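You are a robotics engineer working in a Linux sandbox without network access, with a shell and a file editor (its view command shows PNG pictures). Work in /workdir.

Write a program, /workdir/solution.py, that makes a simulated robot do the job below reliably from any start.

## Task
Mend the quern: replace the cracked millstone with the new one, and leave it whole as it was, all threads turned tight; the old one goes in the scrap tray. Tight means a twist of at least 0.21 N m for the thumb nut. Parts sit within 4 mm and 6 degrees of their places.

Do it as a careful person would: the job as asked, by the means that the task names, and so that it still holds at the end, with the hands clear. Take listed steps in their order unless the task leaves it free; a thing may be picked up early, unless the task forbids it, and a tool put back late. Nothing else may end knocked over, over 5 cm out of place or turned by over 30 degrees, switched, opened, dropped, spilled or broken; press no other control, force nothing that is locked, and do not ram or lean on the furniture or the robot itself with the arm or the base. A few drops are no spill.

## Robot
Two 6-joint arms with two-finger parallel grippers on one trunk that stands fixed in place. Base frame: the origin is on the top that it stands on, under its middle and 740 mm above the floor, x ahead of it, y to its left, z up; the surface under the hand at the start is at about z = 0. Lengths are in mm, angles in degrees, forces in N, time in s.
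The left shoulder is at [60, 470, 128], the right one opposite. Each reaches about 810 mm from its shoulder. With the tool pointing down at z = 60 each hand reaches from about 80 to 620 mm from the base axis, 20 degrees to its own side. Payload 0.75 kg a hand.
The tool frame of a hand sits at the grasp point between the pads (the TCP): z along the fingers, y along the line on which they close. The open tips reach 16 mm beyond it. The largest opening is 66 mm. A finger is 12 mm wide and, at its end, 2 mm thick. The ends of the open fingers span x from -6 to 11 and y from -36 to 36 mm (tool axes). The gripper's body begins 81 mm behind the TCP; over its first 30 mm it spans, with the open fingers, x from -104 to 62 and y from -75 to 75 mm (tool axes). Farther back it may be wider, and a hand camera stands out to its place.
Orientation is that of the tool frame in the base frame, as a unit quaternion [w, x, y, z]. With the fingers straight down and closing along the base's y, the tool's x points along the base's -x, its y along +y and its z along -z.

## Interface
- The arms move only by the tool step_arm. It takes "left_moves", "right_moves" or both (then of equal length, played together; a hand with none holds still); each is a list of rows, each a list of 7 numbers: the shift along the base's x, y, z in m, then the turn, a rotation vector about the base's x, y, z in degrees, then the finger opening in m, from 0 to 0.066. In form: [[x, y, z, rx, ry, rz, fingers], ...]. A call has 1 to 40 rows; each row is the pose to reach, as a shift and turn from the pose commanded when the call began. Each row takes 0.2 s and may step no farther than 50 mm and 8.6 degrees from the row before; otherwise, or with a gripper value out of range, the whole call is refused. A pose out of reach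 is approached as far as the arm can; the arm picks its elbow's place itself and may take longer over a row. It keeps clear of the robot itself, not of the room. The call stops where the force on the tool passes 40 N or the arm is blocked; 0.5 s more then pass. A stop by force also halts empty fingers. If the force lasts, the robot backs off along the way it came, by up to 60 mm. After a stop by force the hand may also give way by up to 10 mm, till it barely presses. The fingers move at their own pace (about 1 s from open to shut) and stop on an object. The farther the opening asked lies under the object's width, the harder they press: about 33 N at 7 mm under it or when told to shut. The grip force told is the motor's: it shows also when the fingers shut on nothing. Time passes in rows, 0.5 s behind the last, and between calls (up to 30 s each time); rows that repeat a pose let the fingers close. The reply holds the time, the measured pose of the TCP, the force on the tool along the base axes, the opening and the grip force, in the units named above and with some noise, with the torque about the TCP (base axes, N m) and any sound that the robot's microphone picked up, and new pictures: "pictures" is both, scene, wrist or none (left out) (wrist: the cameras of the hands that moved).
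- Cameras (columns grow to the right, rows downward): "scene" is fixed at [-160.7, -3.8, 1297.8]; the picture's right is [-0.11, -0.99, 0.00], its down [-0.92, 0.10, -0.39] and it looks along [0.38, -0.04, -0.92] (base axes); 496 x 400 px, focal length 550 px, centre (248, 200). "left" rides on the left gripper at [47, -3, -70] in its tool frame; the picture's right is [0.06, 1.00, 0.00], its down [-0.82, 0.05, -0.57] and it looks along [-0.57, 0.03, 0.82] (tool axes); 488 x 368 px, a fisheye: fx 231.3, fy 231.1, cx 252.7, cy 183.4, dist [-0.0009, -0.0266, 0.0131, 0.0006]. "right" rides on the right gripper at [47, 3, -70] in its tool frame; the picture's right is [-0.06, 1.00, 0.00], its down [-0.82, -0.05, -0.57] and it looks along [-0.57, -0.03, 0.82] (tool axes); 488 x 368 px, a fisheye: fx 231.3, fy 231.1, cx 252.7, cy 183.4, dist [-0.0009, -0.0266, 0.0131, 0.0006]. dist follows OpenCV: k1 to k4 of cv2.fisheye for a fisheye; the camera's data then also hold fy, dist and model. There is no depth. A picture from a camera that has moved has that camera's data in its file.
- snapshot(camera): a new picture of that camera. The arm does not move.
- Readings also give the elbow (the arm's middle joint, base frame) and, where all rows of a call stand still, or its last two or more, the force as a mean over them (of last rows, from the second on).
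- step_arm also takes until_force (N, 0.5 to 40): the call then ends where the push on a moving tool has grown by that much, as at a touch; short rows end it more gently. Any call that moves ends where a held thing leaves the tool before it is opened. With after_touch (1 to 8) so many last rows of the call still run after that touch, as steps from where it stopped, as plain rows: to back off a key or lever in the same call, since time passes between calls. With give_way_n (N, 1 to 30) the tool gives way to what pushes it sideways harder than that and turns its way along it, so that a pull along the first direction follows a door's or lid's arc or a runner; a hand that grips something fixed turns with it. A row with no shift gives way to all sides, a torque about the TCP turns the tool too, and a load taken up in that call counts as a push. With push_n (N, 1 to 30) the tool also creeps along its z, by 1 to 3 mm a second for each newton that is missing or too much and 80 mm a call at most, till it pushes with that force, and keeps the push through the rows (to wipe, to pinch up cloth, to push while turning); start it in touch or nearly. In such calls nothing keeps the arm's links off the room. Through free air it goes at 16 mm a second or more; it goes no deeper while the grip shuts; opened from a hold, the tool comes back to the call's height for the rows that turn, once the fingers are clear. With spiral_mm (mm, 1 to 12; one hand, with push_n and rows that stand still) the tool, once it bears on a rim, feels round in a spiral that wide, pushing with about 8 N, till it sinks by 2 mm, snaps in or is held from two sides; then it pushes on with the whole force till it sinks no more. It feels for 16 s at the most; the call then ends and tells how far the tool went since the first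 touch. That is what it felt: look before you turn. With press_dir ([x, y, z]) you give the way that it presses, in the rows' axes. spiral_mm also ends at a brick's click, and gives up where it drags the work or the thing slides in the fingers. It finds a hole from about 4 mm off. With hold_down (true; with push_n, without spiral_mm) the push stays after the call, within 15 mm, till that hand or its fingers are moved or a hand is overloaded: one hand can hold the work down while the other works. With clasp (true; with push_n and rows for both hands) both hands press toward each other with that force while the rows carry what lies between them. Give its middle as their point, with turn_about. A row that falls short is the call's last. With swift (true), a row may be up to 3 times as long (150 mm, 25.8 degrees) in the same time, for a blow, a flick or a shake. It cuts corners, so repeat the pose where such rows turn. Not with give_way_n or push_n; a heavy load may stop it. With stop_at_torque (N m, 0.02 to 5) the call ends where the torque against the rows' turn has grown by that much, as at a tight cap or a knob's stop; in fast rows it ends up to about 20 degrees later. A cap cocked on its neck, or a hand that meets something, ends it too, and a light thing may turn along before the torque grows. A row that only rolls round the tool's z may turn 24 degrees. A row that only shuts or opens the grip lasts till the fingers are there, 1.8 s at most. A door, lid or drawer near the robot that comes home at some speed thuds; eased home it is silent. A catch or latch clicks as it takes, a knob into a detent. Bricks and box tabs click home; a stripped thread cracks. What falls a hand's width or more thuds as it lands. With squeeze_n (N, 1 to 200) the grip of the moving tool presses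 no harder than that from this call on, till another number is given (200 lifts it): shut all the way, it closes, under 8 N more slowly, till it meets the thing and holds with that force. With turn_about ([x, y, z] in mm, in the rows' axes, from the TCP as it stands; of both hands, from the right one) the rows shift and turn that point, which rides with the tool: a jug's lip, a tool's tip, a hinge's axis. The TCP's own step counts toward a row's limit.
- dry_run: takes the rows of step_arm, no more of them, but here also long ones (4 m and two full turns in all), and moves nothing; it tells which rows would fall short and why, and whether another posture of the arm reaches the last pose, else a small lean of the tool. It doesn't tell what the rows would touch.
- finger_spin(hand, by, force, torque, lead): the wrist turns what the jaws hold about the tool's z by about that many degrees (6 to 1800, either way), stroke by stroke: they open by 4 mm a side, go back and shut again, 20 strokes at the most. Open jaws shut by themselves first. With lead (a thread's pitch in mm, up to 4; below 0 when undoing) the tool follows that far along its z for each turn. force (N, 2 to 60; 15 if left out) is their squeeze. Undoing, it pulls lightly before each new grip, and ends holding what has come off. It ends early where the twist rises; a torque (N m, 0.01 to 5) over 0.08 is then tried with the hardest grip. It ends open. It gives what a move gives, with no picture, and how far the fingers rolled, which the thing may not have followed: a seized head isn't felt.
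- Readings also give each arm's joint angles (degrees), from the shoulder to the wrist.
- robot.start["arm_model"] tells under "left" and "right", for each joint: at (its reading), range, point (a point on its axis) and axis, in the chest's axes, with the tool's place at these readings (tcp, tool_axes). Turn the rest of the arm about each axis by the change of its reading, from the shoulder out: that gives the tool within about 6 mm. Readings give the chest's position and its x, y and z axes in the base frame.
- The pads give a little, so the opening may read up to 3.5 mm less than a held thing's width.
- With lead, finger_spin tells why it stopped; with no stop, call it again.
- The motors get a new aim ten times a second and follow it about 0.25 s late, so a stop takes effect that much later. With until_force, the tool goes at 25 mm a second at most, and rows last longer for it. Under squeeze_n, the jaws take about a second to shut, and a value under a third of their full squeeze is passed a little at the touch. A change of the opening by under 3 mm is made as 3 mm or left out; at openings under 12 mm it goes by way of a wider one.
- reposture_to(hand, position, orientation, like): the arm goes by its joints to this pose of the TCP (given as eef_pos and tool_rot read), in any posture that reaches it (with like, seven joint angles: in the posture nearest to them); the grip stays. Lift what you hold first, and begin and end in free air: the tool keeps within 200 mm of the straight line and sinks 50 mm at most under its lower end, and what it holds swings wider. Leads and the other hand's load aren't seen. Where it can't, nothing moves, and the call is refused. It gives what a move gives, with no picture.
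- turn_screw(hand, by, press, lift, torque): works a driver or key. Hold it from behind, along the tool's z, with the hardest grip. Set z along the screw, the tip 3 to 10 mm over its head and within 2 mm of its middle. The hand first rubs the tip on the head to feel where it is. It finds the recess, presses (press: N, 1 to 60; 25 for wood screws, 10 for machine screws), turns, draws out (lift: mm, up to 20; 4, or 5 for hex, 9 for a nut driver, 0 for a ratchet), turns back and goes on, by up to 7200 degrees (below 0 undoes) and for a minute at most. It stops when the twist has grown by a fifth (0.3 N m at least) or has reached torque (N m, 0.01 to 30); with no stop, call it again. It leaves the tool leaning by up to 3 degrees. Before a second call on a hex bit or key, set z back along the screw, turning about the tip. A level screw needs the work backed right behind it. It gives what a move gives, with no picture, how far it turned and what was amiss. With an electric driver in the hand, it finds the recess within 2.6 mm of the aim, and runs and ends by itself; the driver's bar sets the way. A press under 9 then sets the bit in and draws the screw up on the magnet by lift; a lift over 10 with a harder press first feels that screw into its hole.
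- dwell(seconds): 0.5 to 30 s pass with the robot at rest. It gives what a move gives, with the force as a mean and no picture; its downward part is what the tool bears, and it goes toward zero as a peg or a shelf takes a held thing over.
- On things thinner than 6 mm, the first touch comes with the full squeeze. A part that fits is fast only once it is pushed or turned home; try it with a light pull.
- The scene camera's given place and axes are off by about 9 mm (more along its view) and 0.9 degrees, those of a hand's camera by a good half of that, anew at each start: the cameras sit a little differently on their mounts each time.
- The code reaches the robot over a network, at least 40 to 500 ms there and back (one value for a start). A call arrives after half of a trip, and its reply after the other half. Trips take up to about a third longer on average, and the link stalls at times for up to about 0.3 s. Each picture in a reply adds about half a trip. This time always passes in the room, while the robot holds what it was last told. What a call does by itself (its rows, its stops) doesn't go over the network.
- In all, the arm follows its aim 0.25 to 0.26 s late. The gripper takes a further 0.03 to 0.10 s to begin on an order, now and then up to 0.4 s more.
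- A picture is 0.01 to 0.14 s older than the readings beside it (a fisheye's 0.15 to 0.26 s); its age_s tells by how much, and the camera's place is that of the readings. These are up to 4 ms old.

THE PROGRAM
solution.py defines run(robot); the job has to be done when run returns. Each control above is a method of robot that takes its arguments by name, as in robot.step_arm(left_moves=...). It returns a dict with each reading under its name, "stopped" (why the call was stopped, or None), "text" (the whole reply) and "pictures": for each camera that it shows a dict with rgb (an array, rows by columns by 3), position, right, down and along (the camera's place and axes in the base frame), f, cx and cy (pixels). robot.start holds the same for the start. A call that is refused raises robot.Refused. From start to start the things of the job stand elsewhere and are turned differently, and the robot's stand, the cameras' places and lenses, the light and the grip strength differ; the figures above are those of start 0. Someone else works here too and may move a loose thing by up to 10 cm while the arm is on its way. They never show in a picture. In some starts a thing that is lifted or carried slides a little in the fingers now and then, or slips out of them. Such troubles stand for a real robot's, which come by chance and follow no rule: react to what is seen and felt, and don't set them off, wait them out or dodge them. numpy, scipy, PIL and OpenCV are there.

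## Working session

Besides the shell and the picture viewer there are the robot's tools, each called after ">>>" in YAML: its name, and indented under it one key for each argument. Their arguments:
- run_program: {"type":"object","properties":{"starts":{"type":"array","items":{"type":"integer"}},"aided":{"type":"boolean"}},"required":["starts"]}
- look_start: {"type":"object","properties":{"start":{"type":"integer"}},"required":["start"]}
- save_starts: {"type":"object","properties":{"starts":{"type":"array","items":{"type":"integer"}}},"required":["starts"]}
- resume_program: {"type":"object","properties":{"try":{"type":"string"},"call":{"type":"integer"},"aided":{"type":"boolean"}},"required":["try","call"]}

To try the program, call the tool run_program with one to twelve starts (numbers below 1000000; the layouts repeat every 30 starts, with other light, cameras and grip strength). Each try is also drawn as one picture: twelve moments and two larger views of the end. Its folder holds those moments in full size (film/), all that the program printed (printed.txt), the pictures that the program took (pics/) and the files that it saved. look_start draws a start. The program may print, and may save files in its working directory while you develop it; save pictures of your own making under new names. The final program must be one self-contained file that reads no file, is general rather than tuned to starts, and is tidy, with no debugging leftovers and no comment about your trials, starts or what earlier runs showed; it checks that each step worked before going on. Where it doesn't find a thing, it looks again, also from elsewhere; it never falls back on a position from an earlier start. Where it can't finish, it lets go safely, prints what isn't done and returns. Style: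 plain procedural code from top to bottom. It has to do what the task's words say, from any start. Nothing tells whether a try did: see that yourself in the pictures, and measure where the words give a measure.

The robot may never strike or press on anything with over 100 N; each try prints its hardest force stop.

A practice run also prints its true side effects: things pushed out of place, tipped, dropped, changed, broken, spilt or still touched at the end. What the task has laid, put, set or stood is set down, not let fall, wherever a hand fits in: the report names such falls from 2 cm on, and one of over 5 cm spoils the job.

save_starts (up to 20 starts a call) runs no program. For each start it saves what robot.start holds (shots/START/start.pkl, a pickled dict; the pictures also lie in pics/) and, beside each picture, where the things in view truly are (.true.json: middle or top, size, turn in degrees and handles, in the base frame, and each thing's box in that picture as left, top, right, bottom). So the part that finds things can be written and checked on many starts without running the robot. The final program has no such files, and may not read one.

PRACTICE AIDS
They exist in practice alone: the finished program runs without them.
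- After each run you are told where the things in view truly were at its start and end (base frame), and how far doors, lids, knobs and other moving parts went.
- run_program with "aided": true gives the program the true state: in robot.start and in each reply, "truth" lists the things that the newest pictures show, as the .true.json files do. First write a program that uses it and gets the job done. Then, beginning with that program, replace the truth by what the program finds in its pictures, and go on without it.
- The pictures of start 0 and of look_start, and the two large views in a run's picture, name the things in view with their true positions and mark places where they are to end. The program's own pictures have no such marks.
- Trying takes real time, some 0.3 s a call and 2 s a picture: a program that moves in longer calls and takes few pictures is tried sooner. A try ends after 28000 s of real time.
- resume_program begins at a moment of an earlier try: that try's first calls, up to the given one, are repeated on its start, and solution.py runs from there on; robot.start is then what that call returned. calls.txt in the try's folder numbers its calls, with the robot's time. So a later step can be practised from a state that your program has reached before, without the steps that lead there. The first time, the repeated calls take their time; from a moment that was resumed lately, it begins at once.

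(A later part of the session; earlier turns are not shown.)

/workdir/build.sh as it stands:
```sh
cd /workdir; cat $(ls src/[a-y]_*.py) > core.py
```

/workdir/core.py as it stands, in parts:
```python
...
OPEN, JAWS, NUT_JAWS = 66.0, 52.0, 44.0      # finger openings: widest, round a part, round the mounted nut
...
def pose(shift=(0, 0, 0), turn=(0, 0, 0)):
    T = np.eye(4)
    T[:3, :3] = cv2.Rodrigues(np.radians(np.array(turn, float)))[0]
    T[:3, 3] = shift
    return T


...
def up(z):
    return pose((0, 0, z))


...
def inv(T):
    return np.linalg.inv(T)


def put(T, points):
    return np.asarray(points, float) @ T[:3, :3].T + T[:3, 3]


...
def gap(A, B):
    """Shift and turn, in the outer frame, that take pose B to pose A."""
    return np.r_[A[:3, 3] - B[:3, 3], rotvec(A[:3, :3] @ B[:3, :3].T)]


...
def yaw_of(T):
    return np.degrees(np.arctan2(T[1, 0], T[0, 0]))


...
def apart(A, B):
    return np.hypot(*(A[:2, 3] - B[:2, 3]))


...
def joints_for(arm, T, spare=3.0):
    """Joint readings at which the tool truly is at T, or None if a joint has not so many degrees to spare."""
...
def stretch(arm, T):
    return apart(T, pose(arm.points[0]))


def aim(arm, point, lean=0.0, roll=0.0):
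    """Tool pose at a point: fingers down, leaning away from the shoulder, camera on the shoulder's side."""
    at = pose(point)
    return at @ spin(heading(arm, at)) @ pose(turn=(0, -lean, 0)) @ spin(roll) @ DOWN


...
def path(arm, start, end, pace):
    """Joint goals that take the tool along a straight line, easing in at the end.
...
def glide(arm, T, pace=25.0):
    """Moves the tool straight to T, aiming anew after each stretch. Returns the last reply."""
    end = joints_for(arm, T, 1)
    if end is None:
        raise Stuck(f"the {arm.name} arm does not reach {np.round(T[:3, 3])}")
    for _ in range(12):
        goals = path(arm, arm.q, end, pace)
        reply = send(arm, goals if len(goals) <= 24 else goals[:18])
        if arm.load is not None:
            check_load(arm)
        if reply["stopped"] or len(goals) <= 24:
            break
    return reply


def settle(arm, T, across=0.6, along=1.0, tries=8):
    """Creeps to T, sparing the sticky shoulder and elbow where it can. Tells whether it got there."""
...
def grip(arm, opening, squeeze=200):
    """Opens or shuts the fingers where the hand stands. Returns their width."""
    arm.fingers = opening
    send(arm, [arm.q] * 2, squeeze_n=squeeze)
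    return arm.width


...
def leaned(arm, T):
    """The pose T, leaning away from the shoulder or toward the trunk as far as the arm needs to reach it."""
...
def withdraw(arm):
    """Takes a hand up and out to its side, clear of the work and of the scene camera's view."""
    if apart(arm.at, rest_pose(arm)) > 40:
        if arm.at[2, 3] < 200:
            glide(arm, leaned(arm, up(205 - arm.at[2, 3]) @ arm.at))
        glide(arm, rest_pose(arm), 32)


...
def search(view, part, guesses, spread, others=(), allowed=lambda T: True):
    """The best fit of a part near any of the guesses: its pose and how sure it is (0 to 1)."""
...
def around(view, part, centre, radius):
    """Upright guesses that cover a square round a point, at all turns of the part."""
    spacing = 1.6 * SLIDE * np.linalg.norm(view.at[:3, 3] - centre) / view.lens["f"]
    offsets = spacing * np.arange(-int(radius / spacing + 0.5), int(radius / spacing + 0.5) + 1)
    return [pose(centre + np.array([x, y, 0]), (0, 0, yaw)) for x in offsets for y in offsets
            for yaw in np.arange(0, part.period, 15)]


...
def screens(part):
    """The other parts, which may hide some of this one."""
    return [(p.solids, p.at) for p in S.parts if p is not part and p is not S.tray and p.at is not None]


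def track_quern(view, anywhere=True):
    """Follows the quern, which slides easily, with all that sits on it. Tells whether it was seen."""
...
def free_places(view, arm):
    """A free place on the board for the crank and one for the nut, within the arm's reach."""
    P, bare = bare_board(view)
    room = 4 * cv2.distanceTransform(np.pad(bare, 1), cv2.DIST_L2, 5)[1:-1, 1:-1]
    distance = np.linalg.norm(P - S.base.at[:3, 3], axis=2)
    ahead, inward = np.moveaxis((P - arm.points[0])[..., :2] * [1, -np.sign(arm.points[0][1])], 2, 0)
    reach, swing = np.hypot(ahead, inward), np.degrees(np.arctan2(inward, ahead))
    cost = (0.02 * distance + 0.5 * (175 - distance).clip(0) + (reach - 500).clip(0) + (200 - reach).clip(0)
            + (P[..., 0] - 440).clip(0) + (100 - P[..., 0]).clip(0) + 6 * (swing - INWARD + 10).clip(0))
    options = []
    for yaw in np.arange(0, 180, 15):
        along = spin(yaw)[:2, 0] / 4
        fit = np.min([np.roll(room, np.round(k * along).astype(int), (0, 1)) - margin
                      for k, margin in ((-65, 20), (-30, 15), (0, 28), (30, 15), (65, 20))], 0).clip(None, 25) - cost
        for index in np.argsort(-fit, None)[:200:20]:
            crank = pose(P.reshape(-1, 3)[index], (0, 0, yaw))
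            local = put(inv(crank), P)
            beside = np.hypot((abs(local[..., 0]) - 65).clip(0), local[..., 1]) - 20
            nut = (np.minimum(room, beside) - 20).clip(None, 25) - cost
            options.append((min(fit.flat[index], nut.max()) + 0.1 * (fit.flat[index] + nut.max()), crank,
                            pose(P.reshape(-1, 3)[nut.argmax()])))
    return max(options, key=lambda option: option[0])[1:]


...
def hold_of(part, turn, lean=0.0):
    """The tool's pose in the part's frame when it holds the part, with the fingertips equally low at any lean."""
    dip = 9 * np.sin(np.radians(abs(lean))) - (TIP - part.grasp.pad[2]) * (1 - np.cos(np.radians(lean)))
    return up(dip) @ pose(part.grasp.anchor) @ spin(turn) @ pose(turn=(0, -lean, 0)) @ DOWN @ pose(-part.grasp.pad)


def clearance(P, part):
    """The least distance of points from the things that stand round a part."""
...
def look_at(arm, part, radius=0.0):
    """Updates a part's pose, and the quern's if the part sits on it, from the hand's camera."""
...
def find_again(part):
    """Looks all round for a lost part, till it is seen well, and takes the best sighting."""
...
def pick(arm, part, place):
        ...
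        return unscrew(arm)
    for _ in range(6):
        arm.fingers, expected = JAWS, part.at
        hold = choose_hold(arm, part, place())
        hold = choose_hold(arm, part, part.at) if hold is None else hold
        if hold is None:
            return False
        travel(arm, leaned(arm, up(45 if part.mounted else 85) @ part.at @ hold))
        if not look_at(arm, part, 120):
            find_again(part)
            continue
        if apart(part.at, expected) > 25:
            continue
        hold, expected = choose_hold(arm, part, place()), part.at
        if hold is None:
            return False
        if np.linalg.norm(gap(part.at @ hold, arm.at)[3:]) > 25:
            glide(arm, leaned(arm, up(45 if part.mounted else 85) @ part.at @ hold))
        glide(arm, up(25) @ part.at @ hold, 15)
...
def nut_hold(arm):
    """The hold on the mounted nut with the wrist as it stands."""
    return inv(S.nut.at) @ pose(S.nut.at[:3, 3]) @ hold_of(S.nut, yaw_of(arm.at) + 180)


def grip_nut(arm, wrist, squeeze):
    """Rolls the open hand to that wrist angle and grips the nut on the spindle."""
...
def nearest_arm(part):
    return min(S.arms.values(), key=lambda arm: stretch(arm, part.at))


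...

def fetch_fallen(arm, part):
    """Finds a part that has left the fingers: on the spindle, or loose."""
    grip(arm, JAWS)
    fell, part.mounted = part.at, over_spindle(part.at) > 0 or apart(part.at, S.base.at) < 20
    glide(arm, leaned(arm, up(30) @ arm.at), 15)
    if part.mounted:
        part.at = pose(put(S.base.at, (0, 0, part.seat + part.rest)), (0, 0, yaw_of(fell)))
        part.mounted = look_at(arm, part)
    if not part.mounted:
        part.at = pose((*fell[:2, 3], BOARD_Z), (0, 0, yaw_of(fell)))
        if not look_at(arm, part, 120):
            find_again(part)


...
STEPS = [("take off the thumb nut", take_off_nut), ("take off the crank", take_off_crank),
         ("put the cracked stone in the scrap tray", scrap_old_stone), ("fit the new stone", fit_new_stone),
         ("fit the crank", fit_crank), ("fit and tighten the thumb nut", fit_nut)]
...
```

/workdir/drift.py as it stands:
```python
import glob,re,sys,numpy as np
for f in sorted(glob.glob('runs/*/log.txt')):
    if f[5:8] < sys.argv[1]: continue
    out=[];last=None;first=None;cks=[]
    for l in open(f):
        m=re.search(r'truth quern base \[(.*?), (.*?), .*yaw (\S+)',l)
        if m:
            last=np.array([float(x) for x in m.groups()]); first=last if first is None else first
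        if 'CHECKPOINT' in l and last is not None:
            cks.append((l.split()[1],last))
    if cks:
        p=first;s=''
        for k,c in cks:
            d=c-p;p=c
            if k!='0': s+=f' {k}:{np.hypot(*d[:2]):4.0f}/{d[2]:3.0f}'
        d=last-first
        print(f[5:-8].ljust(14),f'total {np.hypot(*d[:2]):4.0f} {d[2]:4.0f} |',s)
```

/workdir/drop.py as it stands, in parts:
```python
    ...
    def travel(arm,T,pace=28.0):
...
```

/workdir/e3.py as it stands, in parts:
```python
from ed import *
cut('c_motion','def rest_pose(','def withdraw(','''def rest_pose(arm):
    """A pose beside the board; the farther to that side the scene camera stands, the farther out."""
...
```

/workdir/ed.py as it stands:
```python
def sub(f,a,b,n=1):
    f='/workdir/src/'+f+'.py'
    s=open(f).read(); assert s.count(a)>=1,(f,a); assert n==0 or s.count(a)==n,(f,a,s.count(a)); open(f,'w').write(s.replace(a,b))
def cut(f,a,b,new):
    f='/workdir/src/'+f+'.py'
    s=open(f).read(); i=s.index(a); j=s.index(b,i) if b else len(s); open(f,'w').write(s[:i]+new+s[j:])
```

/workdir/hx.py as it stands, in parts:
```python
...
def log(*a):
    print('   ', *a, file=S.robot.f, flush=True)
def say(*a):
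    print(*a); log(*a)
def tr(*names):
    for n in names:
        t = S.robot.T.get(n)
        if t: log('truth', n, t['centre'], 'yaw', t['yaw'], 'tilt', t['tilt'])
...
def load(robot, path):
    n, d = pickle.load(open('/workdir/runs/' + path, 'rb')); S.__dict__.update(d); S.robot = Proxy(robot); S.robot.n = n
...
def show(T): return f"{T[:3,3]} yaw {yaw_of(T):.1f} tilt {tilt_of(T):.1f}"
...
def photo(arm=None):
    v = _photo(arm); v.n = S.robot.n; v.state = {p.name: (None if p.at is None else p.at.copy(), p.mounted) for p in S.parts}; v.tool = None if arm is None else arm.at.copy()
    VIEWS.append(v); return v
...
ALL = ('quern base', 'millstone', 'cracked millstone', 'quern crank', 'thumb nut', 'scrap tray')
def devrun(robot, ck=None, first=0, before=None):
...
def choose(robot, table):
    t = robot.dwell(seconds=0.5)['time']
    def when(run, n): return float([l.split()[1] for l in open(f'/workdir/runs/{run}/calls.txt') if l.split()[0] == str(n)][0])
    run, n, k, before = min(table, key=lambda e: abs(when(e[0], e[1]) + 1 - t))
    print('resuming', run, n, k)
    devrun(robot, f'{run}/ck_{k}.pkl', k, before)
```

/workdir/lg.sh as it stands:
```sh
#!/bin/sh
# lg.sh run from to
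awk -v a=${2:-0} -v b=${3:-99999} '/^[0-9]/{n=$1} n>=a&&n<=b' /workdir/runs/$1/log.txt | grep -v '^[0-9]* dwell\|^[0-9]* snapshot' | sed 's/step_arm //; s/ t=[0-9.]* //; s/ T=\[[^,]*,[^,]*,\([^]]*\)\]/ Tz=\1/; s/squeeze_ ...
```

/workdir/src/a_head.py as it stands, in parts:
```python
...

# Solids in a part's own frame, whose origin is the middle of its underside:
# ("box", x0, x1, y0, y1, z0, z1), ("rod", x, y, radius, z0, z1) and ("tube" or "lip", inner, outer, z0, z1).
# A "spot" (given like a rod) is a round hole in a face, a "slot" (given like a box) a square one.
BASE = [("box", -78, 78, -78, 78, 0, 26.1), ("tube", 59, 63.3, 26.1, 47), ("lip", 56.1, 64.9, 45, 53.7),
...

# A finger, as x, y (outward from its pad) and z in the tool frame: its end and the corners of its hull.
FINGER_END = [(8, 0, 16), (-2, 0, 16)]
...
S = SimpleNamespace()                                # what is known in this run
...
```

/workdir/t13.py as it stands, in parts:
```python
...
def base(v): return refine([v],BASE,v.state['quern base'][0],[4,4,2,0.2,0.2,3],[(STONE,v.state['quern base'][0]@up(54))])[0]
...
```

View /workdir/v/a.png

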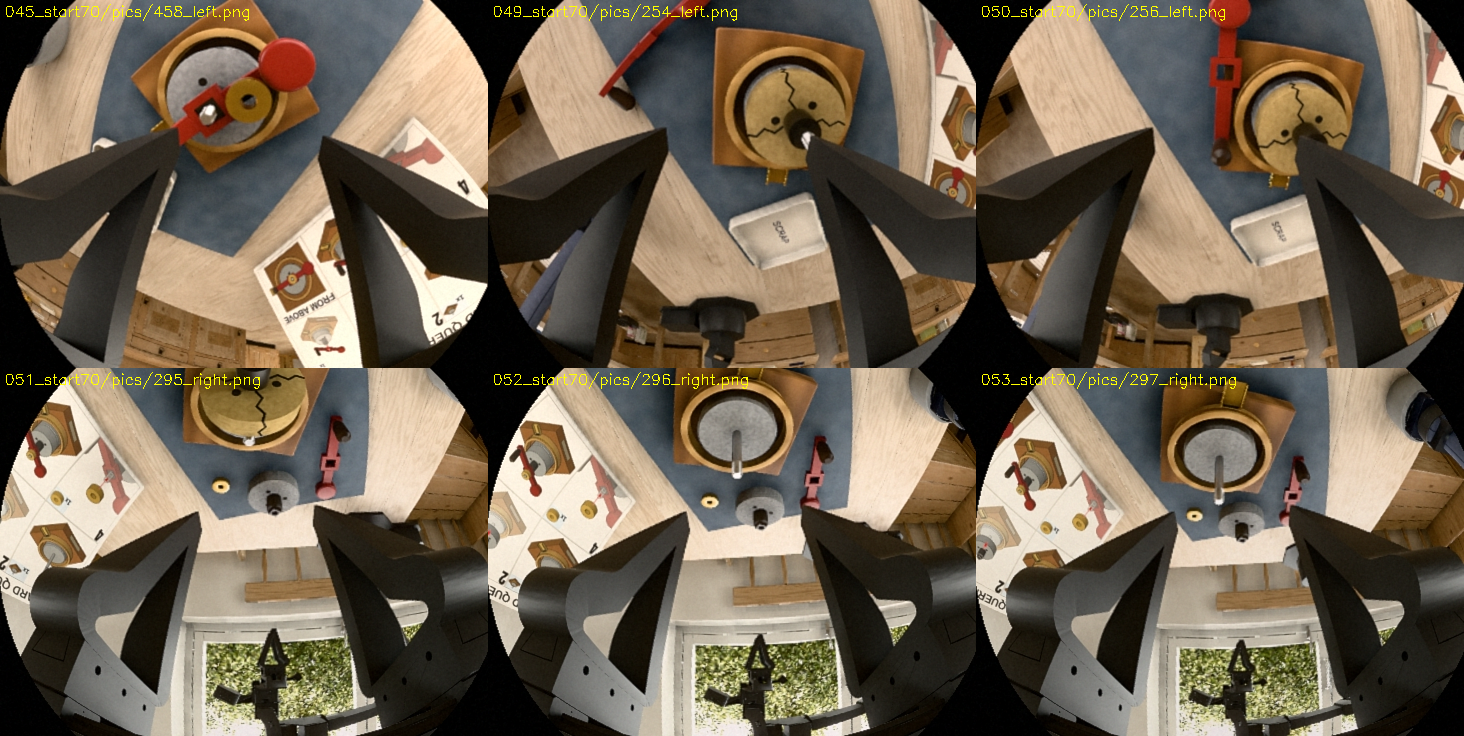

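```bash
cd /workdir; export OMP_NUM_THREADS=1; python3 - <<'E'
from ed import *
sub('h_job','''def fetch_fallen(arm, part):
    """Finds a part that has left the fingers: on the spindle, or loose."""
''','''def on_ledge(arm, part):
    """Looks for a fallen part on the quern's ledges. Tells whether it lies there."""
    travel(arm, leaned(arm, aim(arm, put(S.base.at, (0, 0, 210)))))
    view = photo(arm)
    track_quern(view)
    guesses = [T for z in LEDGES for T in around(view, part, put(S.base.at, (0, 0, z)), 80)]
    T, sure = search(view, part, guesses, [15, 15, 5, 4, 4, 15], screens(part))
    log(part.name, "on ledge %.2f" % sure, show(T))
    if sure > 0.6:
        part.at = T
    return sure > 0.6


def fetch_fallen(arm, part):
    """Finds a part that has left the fingers: on the spindle, elsewhere on the quern, or beside it."""
''')
sub('h_job','''        if not look_at(arm, part, 120):
            find_again(part)
''','''        if not (apart(fell, S.base.at) < 120 and on_ledge(arm, part) or look_at(arm, part, 120)):
            find_again(part)
''')
sub('a_head','''# A finger, as x''','''LEDGES = (26.0, 54.0, 77.0, 111.0)           # likewise: where a fallen part may come to lie on the quern

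# A finger, as x''')
sub('a_head','''underside

LEDGES''','''underside
LEDGES''')
sub('f_parts','''            options.append((min(fit.flat[index], nut.max()) + 0.1 * (fit.flat[index] + nut.max()), crank,
                            pose(P.reshape(-1, 3)[nut.argmax()])))
''','''            cramped = 5 * max(0, 12 - clearance(put(crank, [(0, -34, 5), (0, 34, 5)]), S.crank))
            options.append((min(fit.flat[index], nut.max()) + 0.1 * (fit.flat[index] + nut.max()) - cramped, crank,
                            pose(P.reshape(-1, 3)[nut.argmax()])))
''')
E
sh build.sh; grep -n -B2 -A2 LEDGES src/a_head.py
cat > solution.py <<'E'
import sys; sys.path.insert(0, '/workdir')
from hx import *
def run(robot):
    t = robot.dwell(seconds=0.5)['time']
    name, k, p = ('045_start70', 5, 'nut') if t > 500 else ('050_start70', 1, 'crank')
    def before():
        S.arms['left'].load = None; fetch_fallen(S.arms['left'], getattr(S, p)); tr(*ALL)
    STEPS[k+1:] = []
    devrun(robot, f'{name}/ck_drop.pkl', k, before)
E
grep -n "CHECKPOINT drop" -B2 runs/045_start70/log.txt | cut -c1-100; tail -8 runs/045_start70/calls.txt | cut -c1-100;  tail -8 runs/050_start70/calls.txt | cut -c1-100
```

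```text
31-TRAY = [("box", -67.5, 67.5, -67.5, 67.5, 0, 22)]
32-STONE_SEAT, CRANK_SEAT, NUT_SEAT, SPINDLE_TOP = 54.0, 103.2, 112.2, 127.0     # heights over the base's underside
33:LEDGES = (26.0, 54.0, 77.0, 111.0)           # likewise: where a fallen part may come to lie on the quern
34-
35-# A finger, as x, y (outward from its pad) and z in the tool frame: its end and the corners of its hull.
28-407 step_arm t=593.1 squeeze_n=200 l rows=2 at=[302.7 106.3 198.4] tilt=[ 0.1 -0. ] j7=3.8 F=[-2.
29-408 dwell t=595.6 seconds=2
30:    CHECKPOINT drop 408
407 593.1 s step_arm
408 595.6 s dwell
409 596.8 s step_arm
410 597.9 s dwell
411 597.9 s snapshot
412 601.7 s step_arm
413 602.8 s dwell
414 602.8 s snapshot
214 338.9 s step_arm
215 341.5 s dwell
216 342.7 s step_arm
217 343.7 s dwell
218 343.8 s snapshot
219 348.8 s step_arm
220 349.8 s dwell
221 349.9 s snapshot
```

>>> resume_program:
  try: "045_start70"
  call: 408
  aided: true

```text
start 70: the program ran to its end; ended at 834 s after 181 calls; force stops 0; side effects: none; picture: runs/054_start70/film.png
truly, at the start (base frame, mm): quern base middle [293.0, 71.0, 75.0], turned -107.0 degrees; millstone middle [275.0, 271.0, 40.0], turned 146.0 degrees; quern crank middle [295.0, 78.0, 140.0], turned -107.0 degrees; thumb nut middle [295.0, 80.0, 130.0], turned -107.0 degrees; cracked millstone middle [295.0, 80.0, 94.0], turned -107.0 degrees; scrap top [263.0, -139.0, 15.0], turned -79.0 degrees; scrap tray middle [263.0, -139.0, 22.0], turned -79.0 degrees; quern board middle [294.0, 64.0, 6.0], turned -79.0 degrees; quern leaflet middle [636.0, 36.0, 133.0], turned -84.0 degrees
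truly, at the end (base frame, mm): quern base middle [283.0, 72.0, 75.0], turned -112.0 degrees; millstone middle [287.0, 81.0, 94.0], turned -112.0 degrees; quern crank middle [286.0, 79.0, 139.0], turned -112.0 degrees; thumb nut middle [287.0, 81.0, 130.0], turned -171.0 degrees; cracked millstone middle [259.0, -142.0, 44.0], turned -154.0 degrees; scrap top [263.0, -138.0, 15.0], turned -79.0 degrees; scrap tray middle [263.0, -138.0, 22.0], turned -79.0 degrees
The thumb nut slipped out of the fingers; looking for it.
CHECKPOINT 6 583
mended
calls 588 real 367 cpu 5
```

>>> resume_program:
  try: "050_start70"
  call: 215
  aided: true

```text
start 70: the program ran to its end; ended at 452 s after 78 calls; force stops 0; side effects: none; picture: runs/055_start70/film.png
truly, at the start (base frame, mm): quern base middle [293.0, 71.0, 75.0], turned -107.0 degrees; millstone middle [275.0, 271.0, 40.0], turned 146.0 degrees; quern crank middle [295.0, 78.0, 140.0], turned -107.0 degrees; thumb nut middle [295.0, 80.0, 130.0], turned -107.0 degrees; cracked millstone middle [295.0, 80.0, 94.0], turned -107.0 degrees; scrap top [263.0, -139.0, 15.0], turned -79.0 degrees; scrap tray middle [263.0, -139.0, 22.0], turned -79.0 degrees; quern board middle [294.0, 64.0, 6.0], turned -79.0 degrees; quern leaflet middle [636.0, 36.0, 133.0], turned -84.0 degrees
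truly, at the end (base frame, mm): quern base middle [293.0, 72.0, 75.0], turned -107.0 degrees; millstone middle [275.0, 271.0, 40.0], turned 146.0 degrees; quern crank middle [179.0, 211.0, 36.0], turned 89.0 degrees; thumb nut middle [364.0, 244.0, 18.0], turned -161.0 degrees; cracked millstone middle [295.0, 81.0, 94.0], turned -107.0 degrees; scrap top [263.0, -139.0, 15.0], turned -79.0 degrees; scrap tray middle [263.0, -139.0, 22.0], turned -79.0 degrees; quern board middle [294.0, 64.0, 6.0], turned -79.0 degrees
CHECKPOINT 2 288
mended
calls 292 real 148 cpu 11
```

```bash
cd /workdir; sh lg.sh 054_start70 0 470 150 | grep -v "rows=2 at" | cut -c1-190; echo; sh lg.sh 055_start70 0 470 150 | grep -v "rows=" | cut -c1-150; python3 sm.py 054 055
```

```text
410 l rows=3 at=[302.4 106.7 227. ] tilt=[ 0.1 -0. ] j7=3.7 F=[-2.7, 4.2, -2.6] Tz= 0.04 w=51.7/0.1
411 l rows=3 at=[286.7 76.7 219.4] tilt=[0.3 0.2] j7=0.1 F=[-2.5, 4.6, -2.0] Tz= 0.04 w=51.7/0.0
 quern seen 0.86 [287.8 77.2 10.6] yaw -107.2 tilt 0.1
 thumb nut on ledge 0.81 [301.9 103.9 123.1] yaw 0.0 tilt 0.5
 truth quern base [292.0, 71.0, 75.0] yaw -107.0 tilt 0
 truth millstone [295.0, 80.0, 94.0] yaw -107.0 tilt 0
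 truth cracked millstone [259.0, -142.0, 44.0] yaw -154.0 tilt 0
 truth quern crank [294.0, 78.0, 140.0] yaw -107.0 tilt 0
 truth thumb nut [309.0, 106.0, 131.0] yaw 174.0 tilt 0
 truth scrap tray [263.0, -139.0, 22.0] yaw -79.0 tilt 0
414 l rows=10 at=[300.6 102.6 230.9] tilt=[0. 0.1] j7=-48.3 F=[2.9, -4.3, 2.1] Tz= 0.0 w=51.7/0.1
 thumb nut seen 0.86 [302.3 103.8 122.3] yaw -0.6 tilt 0.5 change [ 0.3 -0.2 -0.8 -0. 0. -0.6]
417 l rows=6 at=[303.6 104.4 168.1] tilt=[0.3 0.3] j7=-48.9 F=[-0.1, -0.6, 1.5] Tz= -0.03 w=51.7/0.1
 thumb nut seen 0.92 [302.3 103.4 121.9] yaw -0.6 tilt 0.4 change [ 0. -0.4 -0.4 -0. 0. 0. ]
420 l rows=4 at=[304.3 103.4 146.5] tilt=[0.3 0.3] j7=-49.0 F=[0.0, -0.7, 1.2] Tz= 0.01 w=51.7/0.0
 thumb nut seen 0.89 [302.3 103.3 122.1] yaw -0.6 tilt 0.4 change [-0. -0.1 0.2 -0.1 0.1 0. ]
425 l rows=3 at=[301. 102.9 149.6] tilt=[0.9 0.3] j7=-48.6 F=[-0.1, -0.4, -2.9] Tz= -0.03 w=28.8/18.5
426 l rows=5 at=[301.9 103.3 171. ] tilt=[ 0.3 -0.3] j7=-48.0 F=[-0.8, 0.8, -2.5] Tz= 0.02 w=6.1/0.0 STOPPED stopped in row 5 (left hand): the held th
428 l rows=3 at=[302.2 103.3 206.2] tilt=[-0.3 -0.8] j7=-48.2 F=[0.2, 0.4, -3.1] Tz= 0.0 w=51.7/0.1
429 l rows=10 at=[286.5 77.4 223.2] tilt=[ 0.1 -0.4] j7=0.3 F=[-2.8, 4.5, -2.5] Tz= -0.02 w=51.7/0.0
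 quern seen 0.85 [287.6 77.2 10.6] yaw -107.1 tilt 0.0
 thumb nut on ledge 0.81 [299. 105.3 122.8] yaw -0.0 tilt 0.4
432 l rows=10 at=[297.2 103.3 232.4] tilt=[-1.2 -0. ] j7=-48.0 F=[2.1, -5.5, 2.0] Tz= 0.0 w=51.7/0.1
 thumb nut seen 0.87 [299.3 104.7 122.1] yaw -0.4 tilt 0.4 change [ 0.3 -0.6 -0.7 -0. 0. -0.3]
435 l rows=6 at=[299.9 106.2 170.1] tilt=[-0.7 0.1] j7=-49.1 F=[-0.4, -0.7, 2.1] Tz= 0.0 w=51.7/0.0
 thumb nut seen 0.90 [299.1 104.9 122. ] yaw -0.3 tilt 0.4 change [-0.2 0.2 -0.1 -0. 0. 0. ]
438 l rows=4 at=[299.9 105.6 145.3] tilt=[-0.7 0.1] j7=-48.6 F=[0.4, -0.1, 2.5] Tz= -0.03 w=51.7/0.1
 thumb nut seen 0.92 [299.2 104.6 121.9] yaw -0.3 tilt 0.5 change [ 0.1 -0.3 -0.1 -0. 0. 0. ]
444 l rows=3 at=[297.8 105. 148.9] tilt=[0.1 0.1] j7=-48.5 F=[0.2, -0.4, -3.0] Tz= 0.01 w=28.4/18.1
445 l rows=5 at=[296.9 103.3 168.1] tilt=[-0.3 0.1] j7=-48.3 F=[-0.8, -0.9, -2.7] Tz= 0.03 w=28.4/18.4
 thumb nut seen 0.76 [297.2 103.4 148.2] yaw -0.3 tilt 0.6 change [-0.9 0.1 -0.2 0. -0. 0. ]
448 l rows=3 at=[297.6 101.9 201. ] tilt=[-0.4 -0.1] j7=-48.1 F=[0.0, -0.2, -3.3] Tz= -0.01 w=28.4/18.0
449 l rows=9 at=[286.1 76.2 198.3] tilt=[ 0.3 -0.6] j7=0.0 F=[-2.6, 4.8, -2.0] Tz= -0.02 w=28.4/18.7
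450 l rows=3 at=[287.1 75.8 173.1] tilt=[0. 0.1] j7=0.4 F=[0.0, -0.6, 1.1] Tz= 0.01 w=28.4/18.4
 thumb nut seen 0.79 [287.2 76.9 152.7] yaw 45.4 tilt 0.3 change [-0.4 0.3 0.5 0. 0. -0. ]
 quern seen 0.93 [288.2 77.4 10.5] yaw -107.0 tilt 0.0
454 l rows=3 at=[289. 76.6 165.6] tilt=[ 0.3 -0. ] j7=0.3 F=[0.1, -0.1, 0.9] Tz= 0.0 w=28.4/17.9
 thumb nut seen 0.84 [288. 78.2 142.6] yaw 45.4 tilt 0.3 change [-0.1 0.1 0.3 0. 0. 0. ]
 quern seen 0.90 [288.4 77. 10.3] yaw -107.0 tilt 0.0
 hover [ 0.3 -1.2 0.7 -0.3 0.1 -0. ]
 thumb nut seen 0.84 [288.8 75.4 144. ] yaw 45.4 tilt 0.2 change [-0. 0. -0. 0. 0. -0.]
 quern seen 0.91 [288. 77.1 10.3] yaw -107.1 tilt 0.0
 hover [-0.8 1.7 -0.7 0.1 0.2 0. ]
 thumb nut seen 0.87 [288.2 76.7 144. ] yaw 45.4 tilt 0.2 change [ 0. -0. -0. 0. 0. -0.]
 quern seen 0.90 [288. 76.9 10.5] yaw -107.1 tilt 0.0
 hover [-0.2 0.2 -0.5 -0.2 -0.1 -0. ]

 quern seen 0.77 [288.5 78.4 10.7] yaw -107.1 tilt 0.0
 crank on ledge 0.73 [227.5 142.1 38.4] yaw -107.2 tilt 1.7
 truth quern base [293.0, 72.0, 75.0] yaw -107.0 tilt 0
 truth millstone [275.0, 272.0, 40.0] yaw 146.0 tilt 0
 truth cracked millstone [295.0, 81.0, 94.0] yaw -107.0 tilt 0
 truth quern crank [234.0, 144.0, 66.0] yaw -107.0 tilt 0
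 truth thumb nut [364.0, 244.0, 18.0] yaw -161.0 tilt 0
 truth scrap tray [263.0, -139.0, 22.0] yaw -79.0 tilt 0
 crank seen 0.77 [226.5 142.8 40.4] yaw -106.8 tilt 0.9 change [-1. 0.7 2. -0.9 0.4 0.4]
 crank seen 0.70 [226.5 141.9 40.3] yaw -106.7 tilt 1.1 change [ 0. -0.9 -0.1 -0.8 0.7 0. ]
 crank seen 0.71 [226.4 142.4 39.6] yaw -106.7 tilt 1.5 change [-0.1 0.5 -0.6 0.4 0.3 0. ]
 crank seen 0.78 [227.6 142.8 63.4] yaw -106.9 tilt 1.5 change [ 0.2 -0. -0.3 -0.2 0. -0.1]
 crank seen 0.76 [171.5 206.7 39.7] yaw 89.9 tilt 0.6 change [-0.1 0.2 0. -0.3 0.6 -0.2]
 crank seen 0.80 [172.1 204.4 11.1] yaw 90.2 tilt 0.5 change [ 0.2 -0.2 0.8 -0.3 -0.5 0.1]
 crank seen 0.74 [171.8 204.7 12.2] yaw 90.3 tilt 0.9 change [-0.3 0.3 1.1 0.3 -0.5 0.1]
 crank seen 0.79 [170.9 203.1 11.9] yaw 90.0 tilt 1.3 change [-0.9 -1.6 -0.3 1. -0. -0.3]
 crank seen 0.83 [171. 202.6 11.2] yaw 90.1 tilt 0.8 change [ 0.2 -0.5 -0.7 -0.6 0.2 0.1]
 crank seen 0.83 [171.1 202.5 10.6] yaw 90.1 tilt 0.5 change [ 0.1 -0. -0.6 -0.6 0.2 -0. ]
 crank seen 0.78 [171.9 201.4 37.1] yaw 90.1 tilt 0.9 change [ 0.2 -0.2 -0.5 -0.1 0.1 0. ]
 crank seen 0.75 [172.3 203.7 41.6] yaw 90.1 tilt 0.2 change [ 0. -0. -0.2 -0.2 -0.1 0.1]
 crank seen 0.84 [172.7 204.8 10.4] yaw 89.6 tilt 0.2 change [ 0.1 0. 0.6 -0.5 -0.2 -0.2]
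 crank seen 0.80 [172.8 205.4 11.2] yaw 89.7 tilt 0.7 change [0.1 0.5 0.8 0.6 0.6 0.1]
 truth quern base [293.0, 72.0, 75.0] yaw -107.0 tilt 0
 truth millstone [275.0, 271.0, 40.0] yaw 146.0 tilt 0
 truth cracked millstone [295.0, 81.0, 94.0] yaw -107.0 tilt 0
 truth quern crank [179.0, 211.0, 36.0] yaw 89.0 tilt 0
 truth thumb nut [364.0, 244.0, 18.0] yaw -161.0 tilt 0
 truth scrap tray [263.0, -139.0, 22.0] yaw -79.0 tilt 0
 CHECKPOINT 2 288
 mended
 calls 292 real 148 cpu 11
== 054_start70
 ck 583 t 834.1 fmax (12, 501)
  426 STOPPED stopped in row 5 (left hand): the held thing left the tool; the commanded pose is  | 476 on0T 8.9 | 578 tight 0.39 | 583 mended | 588 calls 588 real 367 cpu 5
  P: The thumb nut slipped out of the fingers; looking for it.
== 055_start70
 ck 288 t 451.5 fmax (25, 281)
  288 mended | 292 calls 292 real 148 cpu 11
```

```bash
cd /workdir; cat > far.py <<'E'
from hx import *
def run(robot):
    _prepare=prepare
    def prep(r):
        _prepare(r)
        x,y=S.base.at[:2,3]
        goal=np.array([358,0] if y<-35 else [352,-2] if y<-10 else [346,3])
        arm=nearest_arm(S.base); grip_nut(arm,0,200); start=arm.at
        d=goal-S.base.at[:2,3]; say('drag',d)
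        glide(arm,pose((*d,0))@start,3); settle(arm,pose((*d,0))@start,2,2,3)
        m=pose((*(arm.at[:2,3]-start[:2,3]),0))
        for p in (S.base,S.old,S.crank,S.nut): p.at=m@p.at
        grip(arm,NUT_JAWS); glide(arm,leaned(arm,up(30)@arm.at),15); look_at(arm,S.nut); withdraw(arm)
        say('now',show(S.base.at),[round(stretch(a,S.base.at)) for a in S.arms.values()])
        find_again(S.new); find_again(S.tray)
    import hx; hx.prepare=prep
    devrun(robot)
E
cat > solution.py <<'E'
import sys; sys.path.insert(0, '/workdir')
from far import run
E
```

```text
(no output)
```

>>> run_program:
  starts: [95,109,107]
  aided: true

```text
start 95: the program crashed; ended at 241 s after 107 calls; force stops 0; side effects: none; picture: runs/056_start95/film.png
truly, at the start (base frame, mm): quern base middle [355.0, -53.0, 75.0], turned -75.0 degrees; millstone middle [177.0, 177.0, 40.0], turned 9.0 degrees; quern crank middle [354.0, -46.0, 140.0], turned -75.0 degrees; thumb nut middle [353.0, -44.0, 130.0], turned -75.0 degrees; cracked millstone middle [353.0, -44.0, 94.0], turned -75.0 degrees; scrap top [268.0, -263.0, 15.0], turned -88.0 degrees; scrap tray middle [268.0, -263.0, 22.0], turned -88.0 degrees; quern board middle [330.0, -67.0, 6.0], turned -88.0 degrees; quern leaflet middle [666.0, 65.0, 133.0], turned -91.0 degrees
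truly, at the end (base frame, mm): quern base middle [362.0, -11.0, 75.0], turned -78.0 degrees; millstone middle [177.0, 177.0, 40.0], turned 9.0 degrees; quern crank middle [361.0, -4.0, 140.0], turned -78.0 degrees; thumb nut middle [360.0, -2.0, 130.0], turned -80.0 degrees; cracked millstone middle [360.0, -2.0, 94.0], turned -78.0 degrees; scrap top [268.0, -262.0, 15.0], turned -88.0 degrees; quern board middle [330.0, -67.0, 6.0], turned -88.0 degrees; quern leaflet middle [666.0, 65.0, 133.0], turned -91.0 degrees; scrap tray middle [268.0, -262.0, 22.0], turned -88.0 degrees
drag [-0.7 45. ]
now [365.4  -2.9  10. ] yaw -78.0 tilt 0.0 [563, 558]
CHECKPOINT 0 103
calls 107 real 256 cpu 33
Traceback (most recent call last):
  File "/workdir/far.py", line 17, in run
    devrun(robot)
    ~~~~~~^^^^^^^
  File "/workdir/hx.py", line 88, in devrun
    action(); tr(*ALL); save(str(k + 1))
    ~~~~~~^^
  File "/workdir/core.py", line 1534, in take_off_nut
    park(arm, S.nut, nut_place)
    ~~~~^^^^^^^^^^^^^^^^^^^^^^^
  File "/workdir/core.py", line 1505, in park
    shift(arm, part, goal, deliver)
    ~~~~~^^^^^^^^^^^^^^^^^^^^^^^^^^
  File "/workdir/core.py", line 1474, in shift
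    if not pick(arm, part, place):
           ~~~~^^^^^^^^^^^^^^^^^^
  File "/workdir/core.py", line 1111, in pick
    return unscrew(arm)
  File "/workdir/core.py", line 1351, in unscrew
    grip_nut(arm, -STROKE, S.nut.squeeze)
    ~~~~~~~~^^^^^^^^^^^^^^^^^^^^^^^^^^^^^
  File "/workdir/core.py", line 1327, in grip_nut
    travel(arm, aim(arm, above[:3, 3]))
    ~~~~~~^^^^^^^^^^^^^^^^^^^^^^^^^^^^^
  File "/workdir/core.py", line 387, in travel
    if not glide(arm, T, pace if T[2, 3] > arm.at[2, 3] - 20 else 15)["stopped"]:
           ~~~~~^^^^^^^^^^^^^^^^^^^^^^^^^^^^^^^^^^^^^^^^^^^^^^^^^^^^^
  File "/workdir/core.py", line 287, in glide
    raise Stuck(f"the {arm.name} arm does not reach {np.round(T[:3, 3])}")
core.Stuck: the right arm does not reach [366.  -3. 167.]

start 109: the program ran to its end; ended at 1027 s after 584 calls; force stops 0; side effects: none; picture: runs/056_start109/film.png
truly, at the start (base frame, mm): quern base middle [340.0, -37.0, 75.0], turned -71.0 degrees; millstone middle [290.0, 180.0, 40.0], turned -75.0 degrees; quern crank middle [338.0, -30.0, 140.0], turned -71.0 degrees; thumb nut middle [337.0, -28.0, 130.0], turned -71.0 degrees; cracked millstone middle [337.0, -28.0, 94.0], turned -71.0 degrees; scrap top [265.0, -263.0, 15.0], turned -84.0 degrees; quern board middle [314.0, -63.0, 6.0], turned -84.0 degrees; scrap tray middle [265.0, -263.0, 22.0], turned -84.0 degrees; quern leaflet middle [630.0, 67.0, 133.0], turned -94.0 degrees
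truly, at the end (base frame, mm): quern base middle [346.0, -19.0, 75.0], turned -78.0 degrees; millstone middle [344.0, -10.0, 94.0], turned -79.0 degrees; quern crank middle [344.0, -11.0, 139.0], turned -79.0 degrees; thumb nut middle [344.0, -10.0, 130.0], turned -143.0 degrees; cracked millstone middle [266.0, -261.0, 44.0], turned -84.0 degrees; scrap top [266.0, -263.0, 15.0], turned -84.0 degrees; scrap tray middle [266.0, -263.0, 22.0], turned -84.0 degrees
drag [ 5.8 24.5]
now [353.1  -3.4  10.4] yaw -74.7 tilt 0.0 [557, 551]
CHECKPOINT 0 98
CHECKPOINT 1 217
CHECKPOINT 2 253
CHECKPOINT 3 297
CHECKPOINT 4 355
CHECKPOINT 5 417
CHECKPOINT 6 579
mended
calls 584 real 1646 cpu 49

start 107: the program ran to its end; ended at 989 s after 554 calls; force stops 0; side effects: none; picture: runs/056_start107/film.png
truly, at the start (base frame, mm): quern base middle [336.0, 3.0, 75.0], turned -108.0 degrees; millstone middle [147.0, 252.0, 40.0], turned 46.0 degrees; quern crank middle [338.0, 10.0, 140.0], turned -108.0 degrees; thumb nut middle [339.0, 12.0, 130.0], turned -108.0 degrees; cracked millstone middle [339.0, 12.0, 94.0], turned -108.0 degrees; scrap top [251.0, -199.0, 15.0], turned -87.0 degrees; scrap tray middle [251.0, -199.0, 22.0], turned -87.0 degrees; quern board middle [310.0, -2.0, 6.0], turned -87.0 degrees; quern leaflet middle [659.0, -31.0, 133.0], turned -95.0 degrees
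truly, at the end (base frame, mm): quern base middle [334.0, -2.0, 75.0], turned -109.0 degrees; millstone middle [337.0, 6.0, 94.0], turned -109.0 degrees; quern crank middle [336.0, 3.0, 139.0], turned -110.0 degrees; thumb nut middle [337.0, 7.0, 130.0], turned 116.0 degrees; cracked millstone middle [248.0, -203.0, 44.0], turned -118.0 degrees; scrap top [251.0, -199.0, 15.0], turned -87.0 degrees; scrap tray middle [251.0, -199.0, 22.0], turned -87.0 degrees
drag [  8.  -10.4]
now [344.    1.5  10.6] yaw -106.1 tilt 0.0 [548, 550]
CHECKPOINT 0 100
CHECKPOINT 1 210
CHECKPOINT 2 247
CHECKPOINT 3 294
CHECKPOINT 4 346
CHECKPOINT 5 399
CHECKPOINT 6 549
mended
calls 554 real 1555 cpu 49
```

```bash
cd /workdir; export OMP_NUM_THREADS=1; python3 - <<'E'
from ed import *
sub('c_motion','''    """Moves the tool straight to T, aiming anew after each stretch. Returns the last reply."""
    end = joints_for(arm, T, 1)
    if end is None:
''','''    """Moves the tool straight to T, leaning only if it must, and aiming anew after each stretch. Returns the last reply."""
    end = joints_for(arm, T, 1)
    end = joints_for(arm, leaned(arm, T), 1) if end is None else end
    if end is None:
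''')
sub('g_hands','''    return inv(S.nut.at) @ pose(S.nut.at[:3, 3]) @ hold_of(S.nut, yaw_of(arm.at) + 180)
''','''    upright = pose(S.nut.at[:3, 3]) @ hold_of(S.nut, yaw_of(arm.at) + 180)
    T = leaned(arm, upright)
    return inv(S.nut.at) @ pose(put(upright, S.nut.grasp.pad) - put(T, S.nut.grasp.pad)) @ T
''')
E
sh build.sh
python3 - <<'E'
from hx import *
class R: pass
n,d=pickle.load(open('runs/056_start95/ck_0.pkl','rb')); S.__dict__.update(d)
a=S.arms['right']
for z in (140,150,165,180,200):
    for lean in (0,3,6):
        r=max(r for r in range(500,620) if joints_for(a,aim(a,(*(a.points[0][:2]+r*np.array([.55,.835])/np.hypot(.55,.835)),z),lean)) is not None)
        print(z,lean,r,end=' | ')
    print()
print(a.limits)
T=aim(a,(366,-3,150),0,160); print(joints_for(a,T),gap(leaned(a,T),T),joints_for(a,leaned(a,T)))
E
cat > solution.py <<'E'
import sys; sys.path.insert(0, '/workdir')
from hx import *
def run(robot): choose(robot, [('056_start95', 103, 0, None)])
E
```

```text
140 0 567 | 140 3 577 | 140 6 588 | 
150 0 563 | 150 3 574 | 150 6 584 | 
165 0 557 | 165 3 567 | 165 6 578 | 
180 0 550 | 180 3 561 | 180 6 572 | 
200 0 541 | 200 3 551 | 200 6 562 | 
[[-175.   77.]
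 [-104.   70.]
 [   2.  178.]
 [-175.  175.]
 [-105.  126.]
 [-175.  175.]]
[  56.5   48.9   27.1    1.7  104.2 -156.4] [0. 0. 0. 0. 0. 0.] [  56.5   48.9   27.1    1.7  104.2 -156.4]
```

>>> resume_program:
  try: "056_start95"
  call: 103
  aided: true

```text
start 95: the program ran to its end; ended at 1039 s after 484 calls; force stops 0; side effects: none; picture: runs/057_start95/film.png
truly, at the start (base frame, mm): quern base middle [355.0, -53.0, 75.0], turned -75.0 degrees; millstone middle [177.0, 177.0, 40.0], turned 9.0 degrees; quern crank middle [354.0, -46.0, 140.0], turned -75.0 degrees; thumb nut middle [353.0, -44.0, 130.0], turned -75.0 degrees; cracked millstone middle [353.0, -44.0, 94.0], turned -75.0 degrees; scrap top [268.0, -263.0, 15.0], turned -88.0 degrees; scrap tray middle [268.0, -263.0, 22.0], turned -88.0 degrees; quern board middle [330.0, -67.0, 6.0], turned -88.0 degrees; quern leaflet middle [666.0, 65.0, 133.0], turned -91.0 degrees
truly, at the end (base frame, mm): quern base middle [355.0, -21.0, 75.0], turned -80.0 degrees; millstone middle [353.0, -11.0, 94.0], turned -80.0 degrees; quern crank middle [353.0, -13.0, 139.0], turned -79.0 degrees; thumb nut middle [353.0, -12.0, 130.0], turned 179.0 degrees; cracked millstone middle [266.0, -267.0, 44.0], turned -88.0 degrees; scrap top [268.0, -262.0, 15.0], turned -87.0 degrees; scrap tray middle [268.0, -262.0, 22.0], turned -87.0 degrees; quern board middle [330.0, -66.0, 6.0], turned -87.0 degrees
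resuming 056_start95 103 0
CHECKPOINT 1 216
CHECKPOINT 2 252
CHECKPOINT 3 298
CHECKPOINT 4 379
CHECKPOINT 5 430
CHECKPOINT 6 581
mended
calls 586 real 1288 cpu 37
```

```bash
cd /workdir; export OMP_NUM_THREADS=1; python3 sm.py 056 057; python3 drift.py 044; cat solution.py; sh build.sh; python3 -c "import core; print('ok')"; ls runs | tail -5
```

```text
== 056_start107
 ck 100 210 247 294 346 399 549 t 988.5 fmax (21, 86)
  342 on0F -0.1 | 395 on0T -0.1 | 437 on0T 8.5 | 544 tight 0.4 | 549 mended | 554 calls 554 real 1555 cpu 49
  P: drag [  8.  -10.4] / now [344.    1.5  10.6] yaw -106.1 tilt 0.0 [548, 550]
== 056_start109
 ck 98 217 253 297 355 417 579 t 1027.0 fmax (22, 84)
  351 on0F 0.7 | 413 on0T 0.3 | 459 on0T 8.5 | 574 tight 0.38 | 579 mended | 584 calls 584 real 1646 cpu 49
  P: drag [ 5.8 24.5] / now [353.1  -3.4  10.4] yaw -74.7 tilt 0.0 [557, 551]
== 056_start95
 ck 103 t 240.6 fmax (21, 89)
  107 calls 107 real 256 cpu 33
  P: ~~~~~^^^^^^^^^^^^^^^^^^^^^^^^^^^^^^^^^^^^^^^^^^^^^^^^^^^^^ / File "/workdir/core.py", line 287, in glide / raise Stuck(f"the {arm.name} arm does not reach {np.round(T[:3, 3])}") / core.Stuck: the right arm does not reach [366.  -3. 167.]
== 057_start95
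 ck 216 252 298 379 430 581 t 1038.8 fmax (15, 289)
  375 on0F -0.4 | 426 on0T 0.1 | 461 on0T 26.6 | 462 STOPPED stopped in row 2 (right hand): it sank and bears again, or is held from two sides; | 462  # the right tool went since the first touch: [0.7, 0.2, -4.7] | 468 on1T 8.4 | 576 tight 0.37 | 581 mended | 586 calls 586 real 1288 cpu 37
  P: resuming 056_start95 103 0
044_start62    total    9   -5 |  1:   1/ -1 2:   0/  0 3:   0/  0 4:   0/  0 5:   0/  0 6:   8/ -4
044_start63    total    4   -1 |  1:   0/  0 2:   1/  0 3:   0/  0 4:   0/  0 5:   0/  0 6:   3/ -1
044_start68    total    2    0 |  1:   0/  0 2:   0/  0 3:   1/  0 4:   0/  0 5:   0/  0
044_start70    total    3   -1 |  1:   1/  0 2:   0/  0 3:   1/  0 4:   0/  0 5:   0/  0 6:   2/ -1
044_start75    total    3    0 |  1:   1/  1 2:   0/  0 3:   1/  0 4:   1/  0 5:   0/  0 6:   1/ -1
044_start76    total    1   -1 |  1:   0/  0 2:   0/  0 3:   1/  0 4:   1/  0 5:   0/  0
044_start77    total    3    0 |  1:   1/  0 2:   0/  0 3:   1/  0 4:   0/  0 5:   0/  0
044_start79    total    2    1 |  1:   2/  1 2:   1/  0 3:   1/  0 4:   0/  0 5:   0/  0 6:   1/  0
054_start70    total    9   -5 |  6:   9/ -5
055_start70    total    0    0 |  2:   0/  0
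056_start107   total   11   -2 |  1:   4/  1 2:   0/  0 3:   1/  0 4:   0/  0 5:   0/  0 6:   8/ -3
056_start109   total    5   -3 |  1:   0/  0 2:   0/  0 3:   1/  0 4:   0/  0 5:   0/  0 6:   5/ -3
056_start95    total    0    0 | 
057_start95    total   12   -2 |  1:   5/  1 2:   0/  0 3:   2/  0 4:   4/  0 5:   0/  0 6:   7/ -3
import sys; sys.path.insert(0, '/workdir')
from hx import *
def run(robot): choose(robot, [('056_start95', 103, 0, None)])
ok
055_start70
056_start107
056_start109
056_start95
057_start95
```

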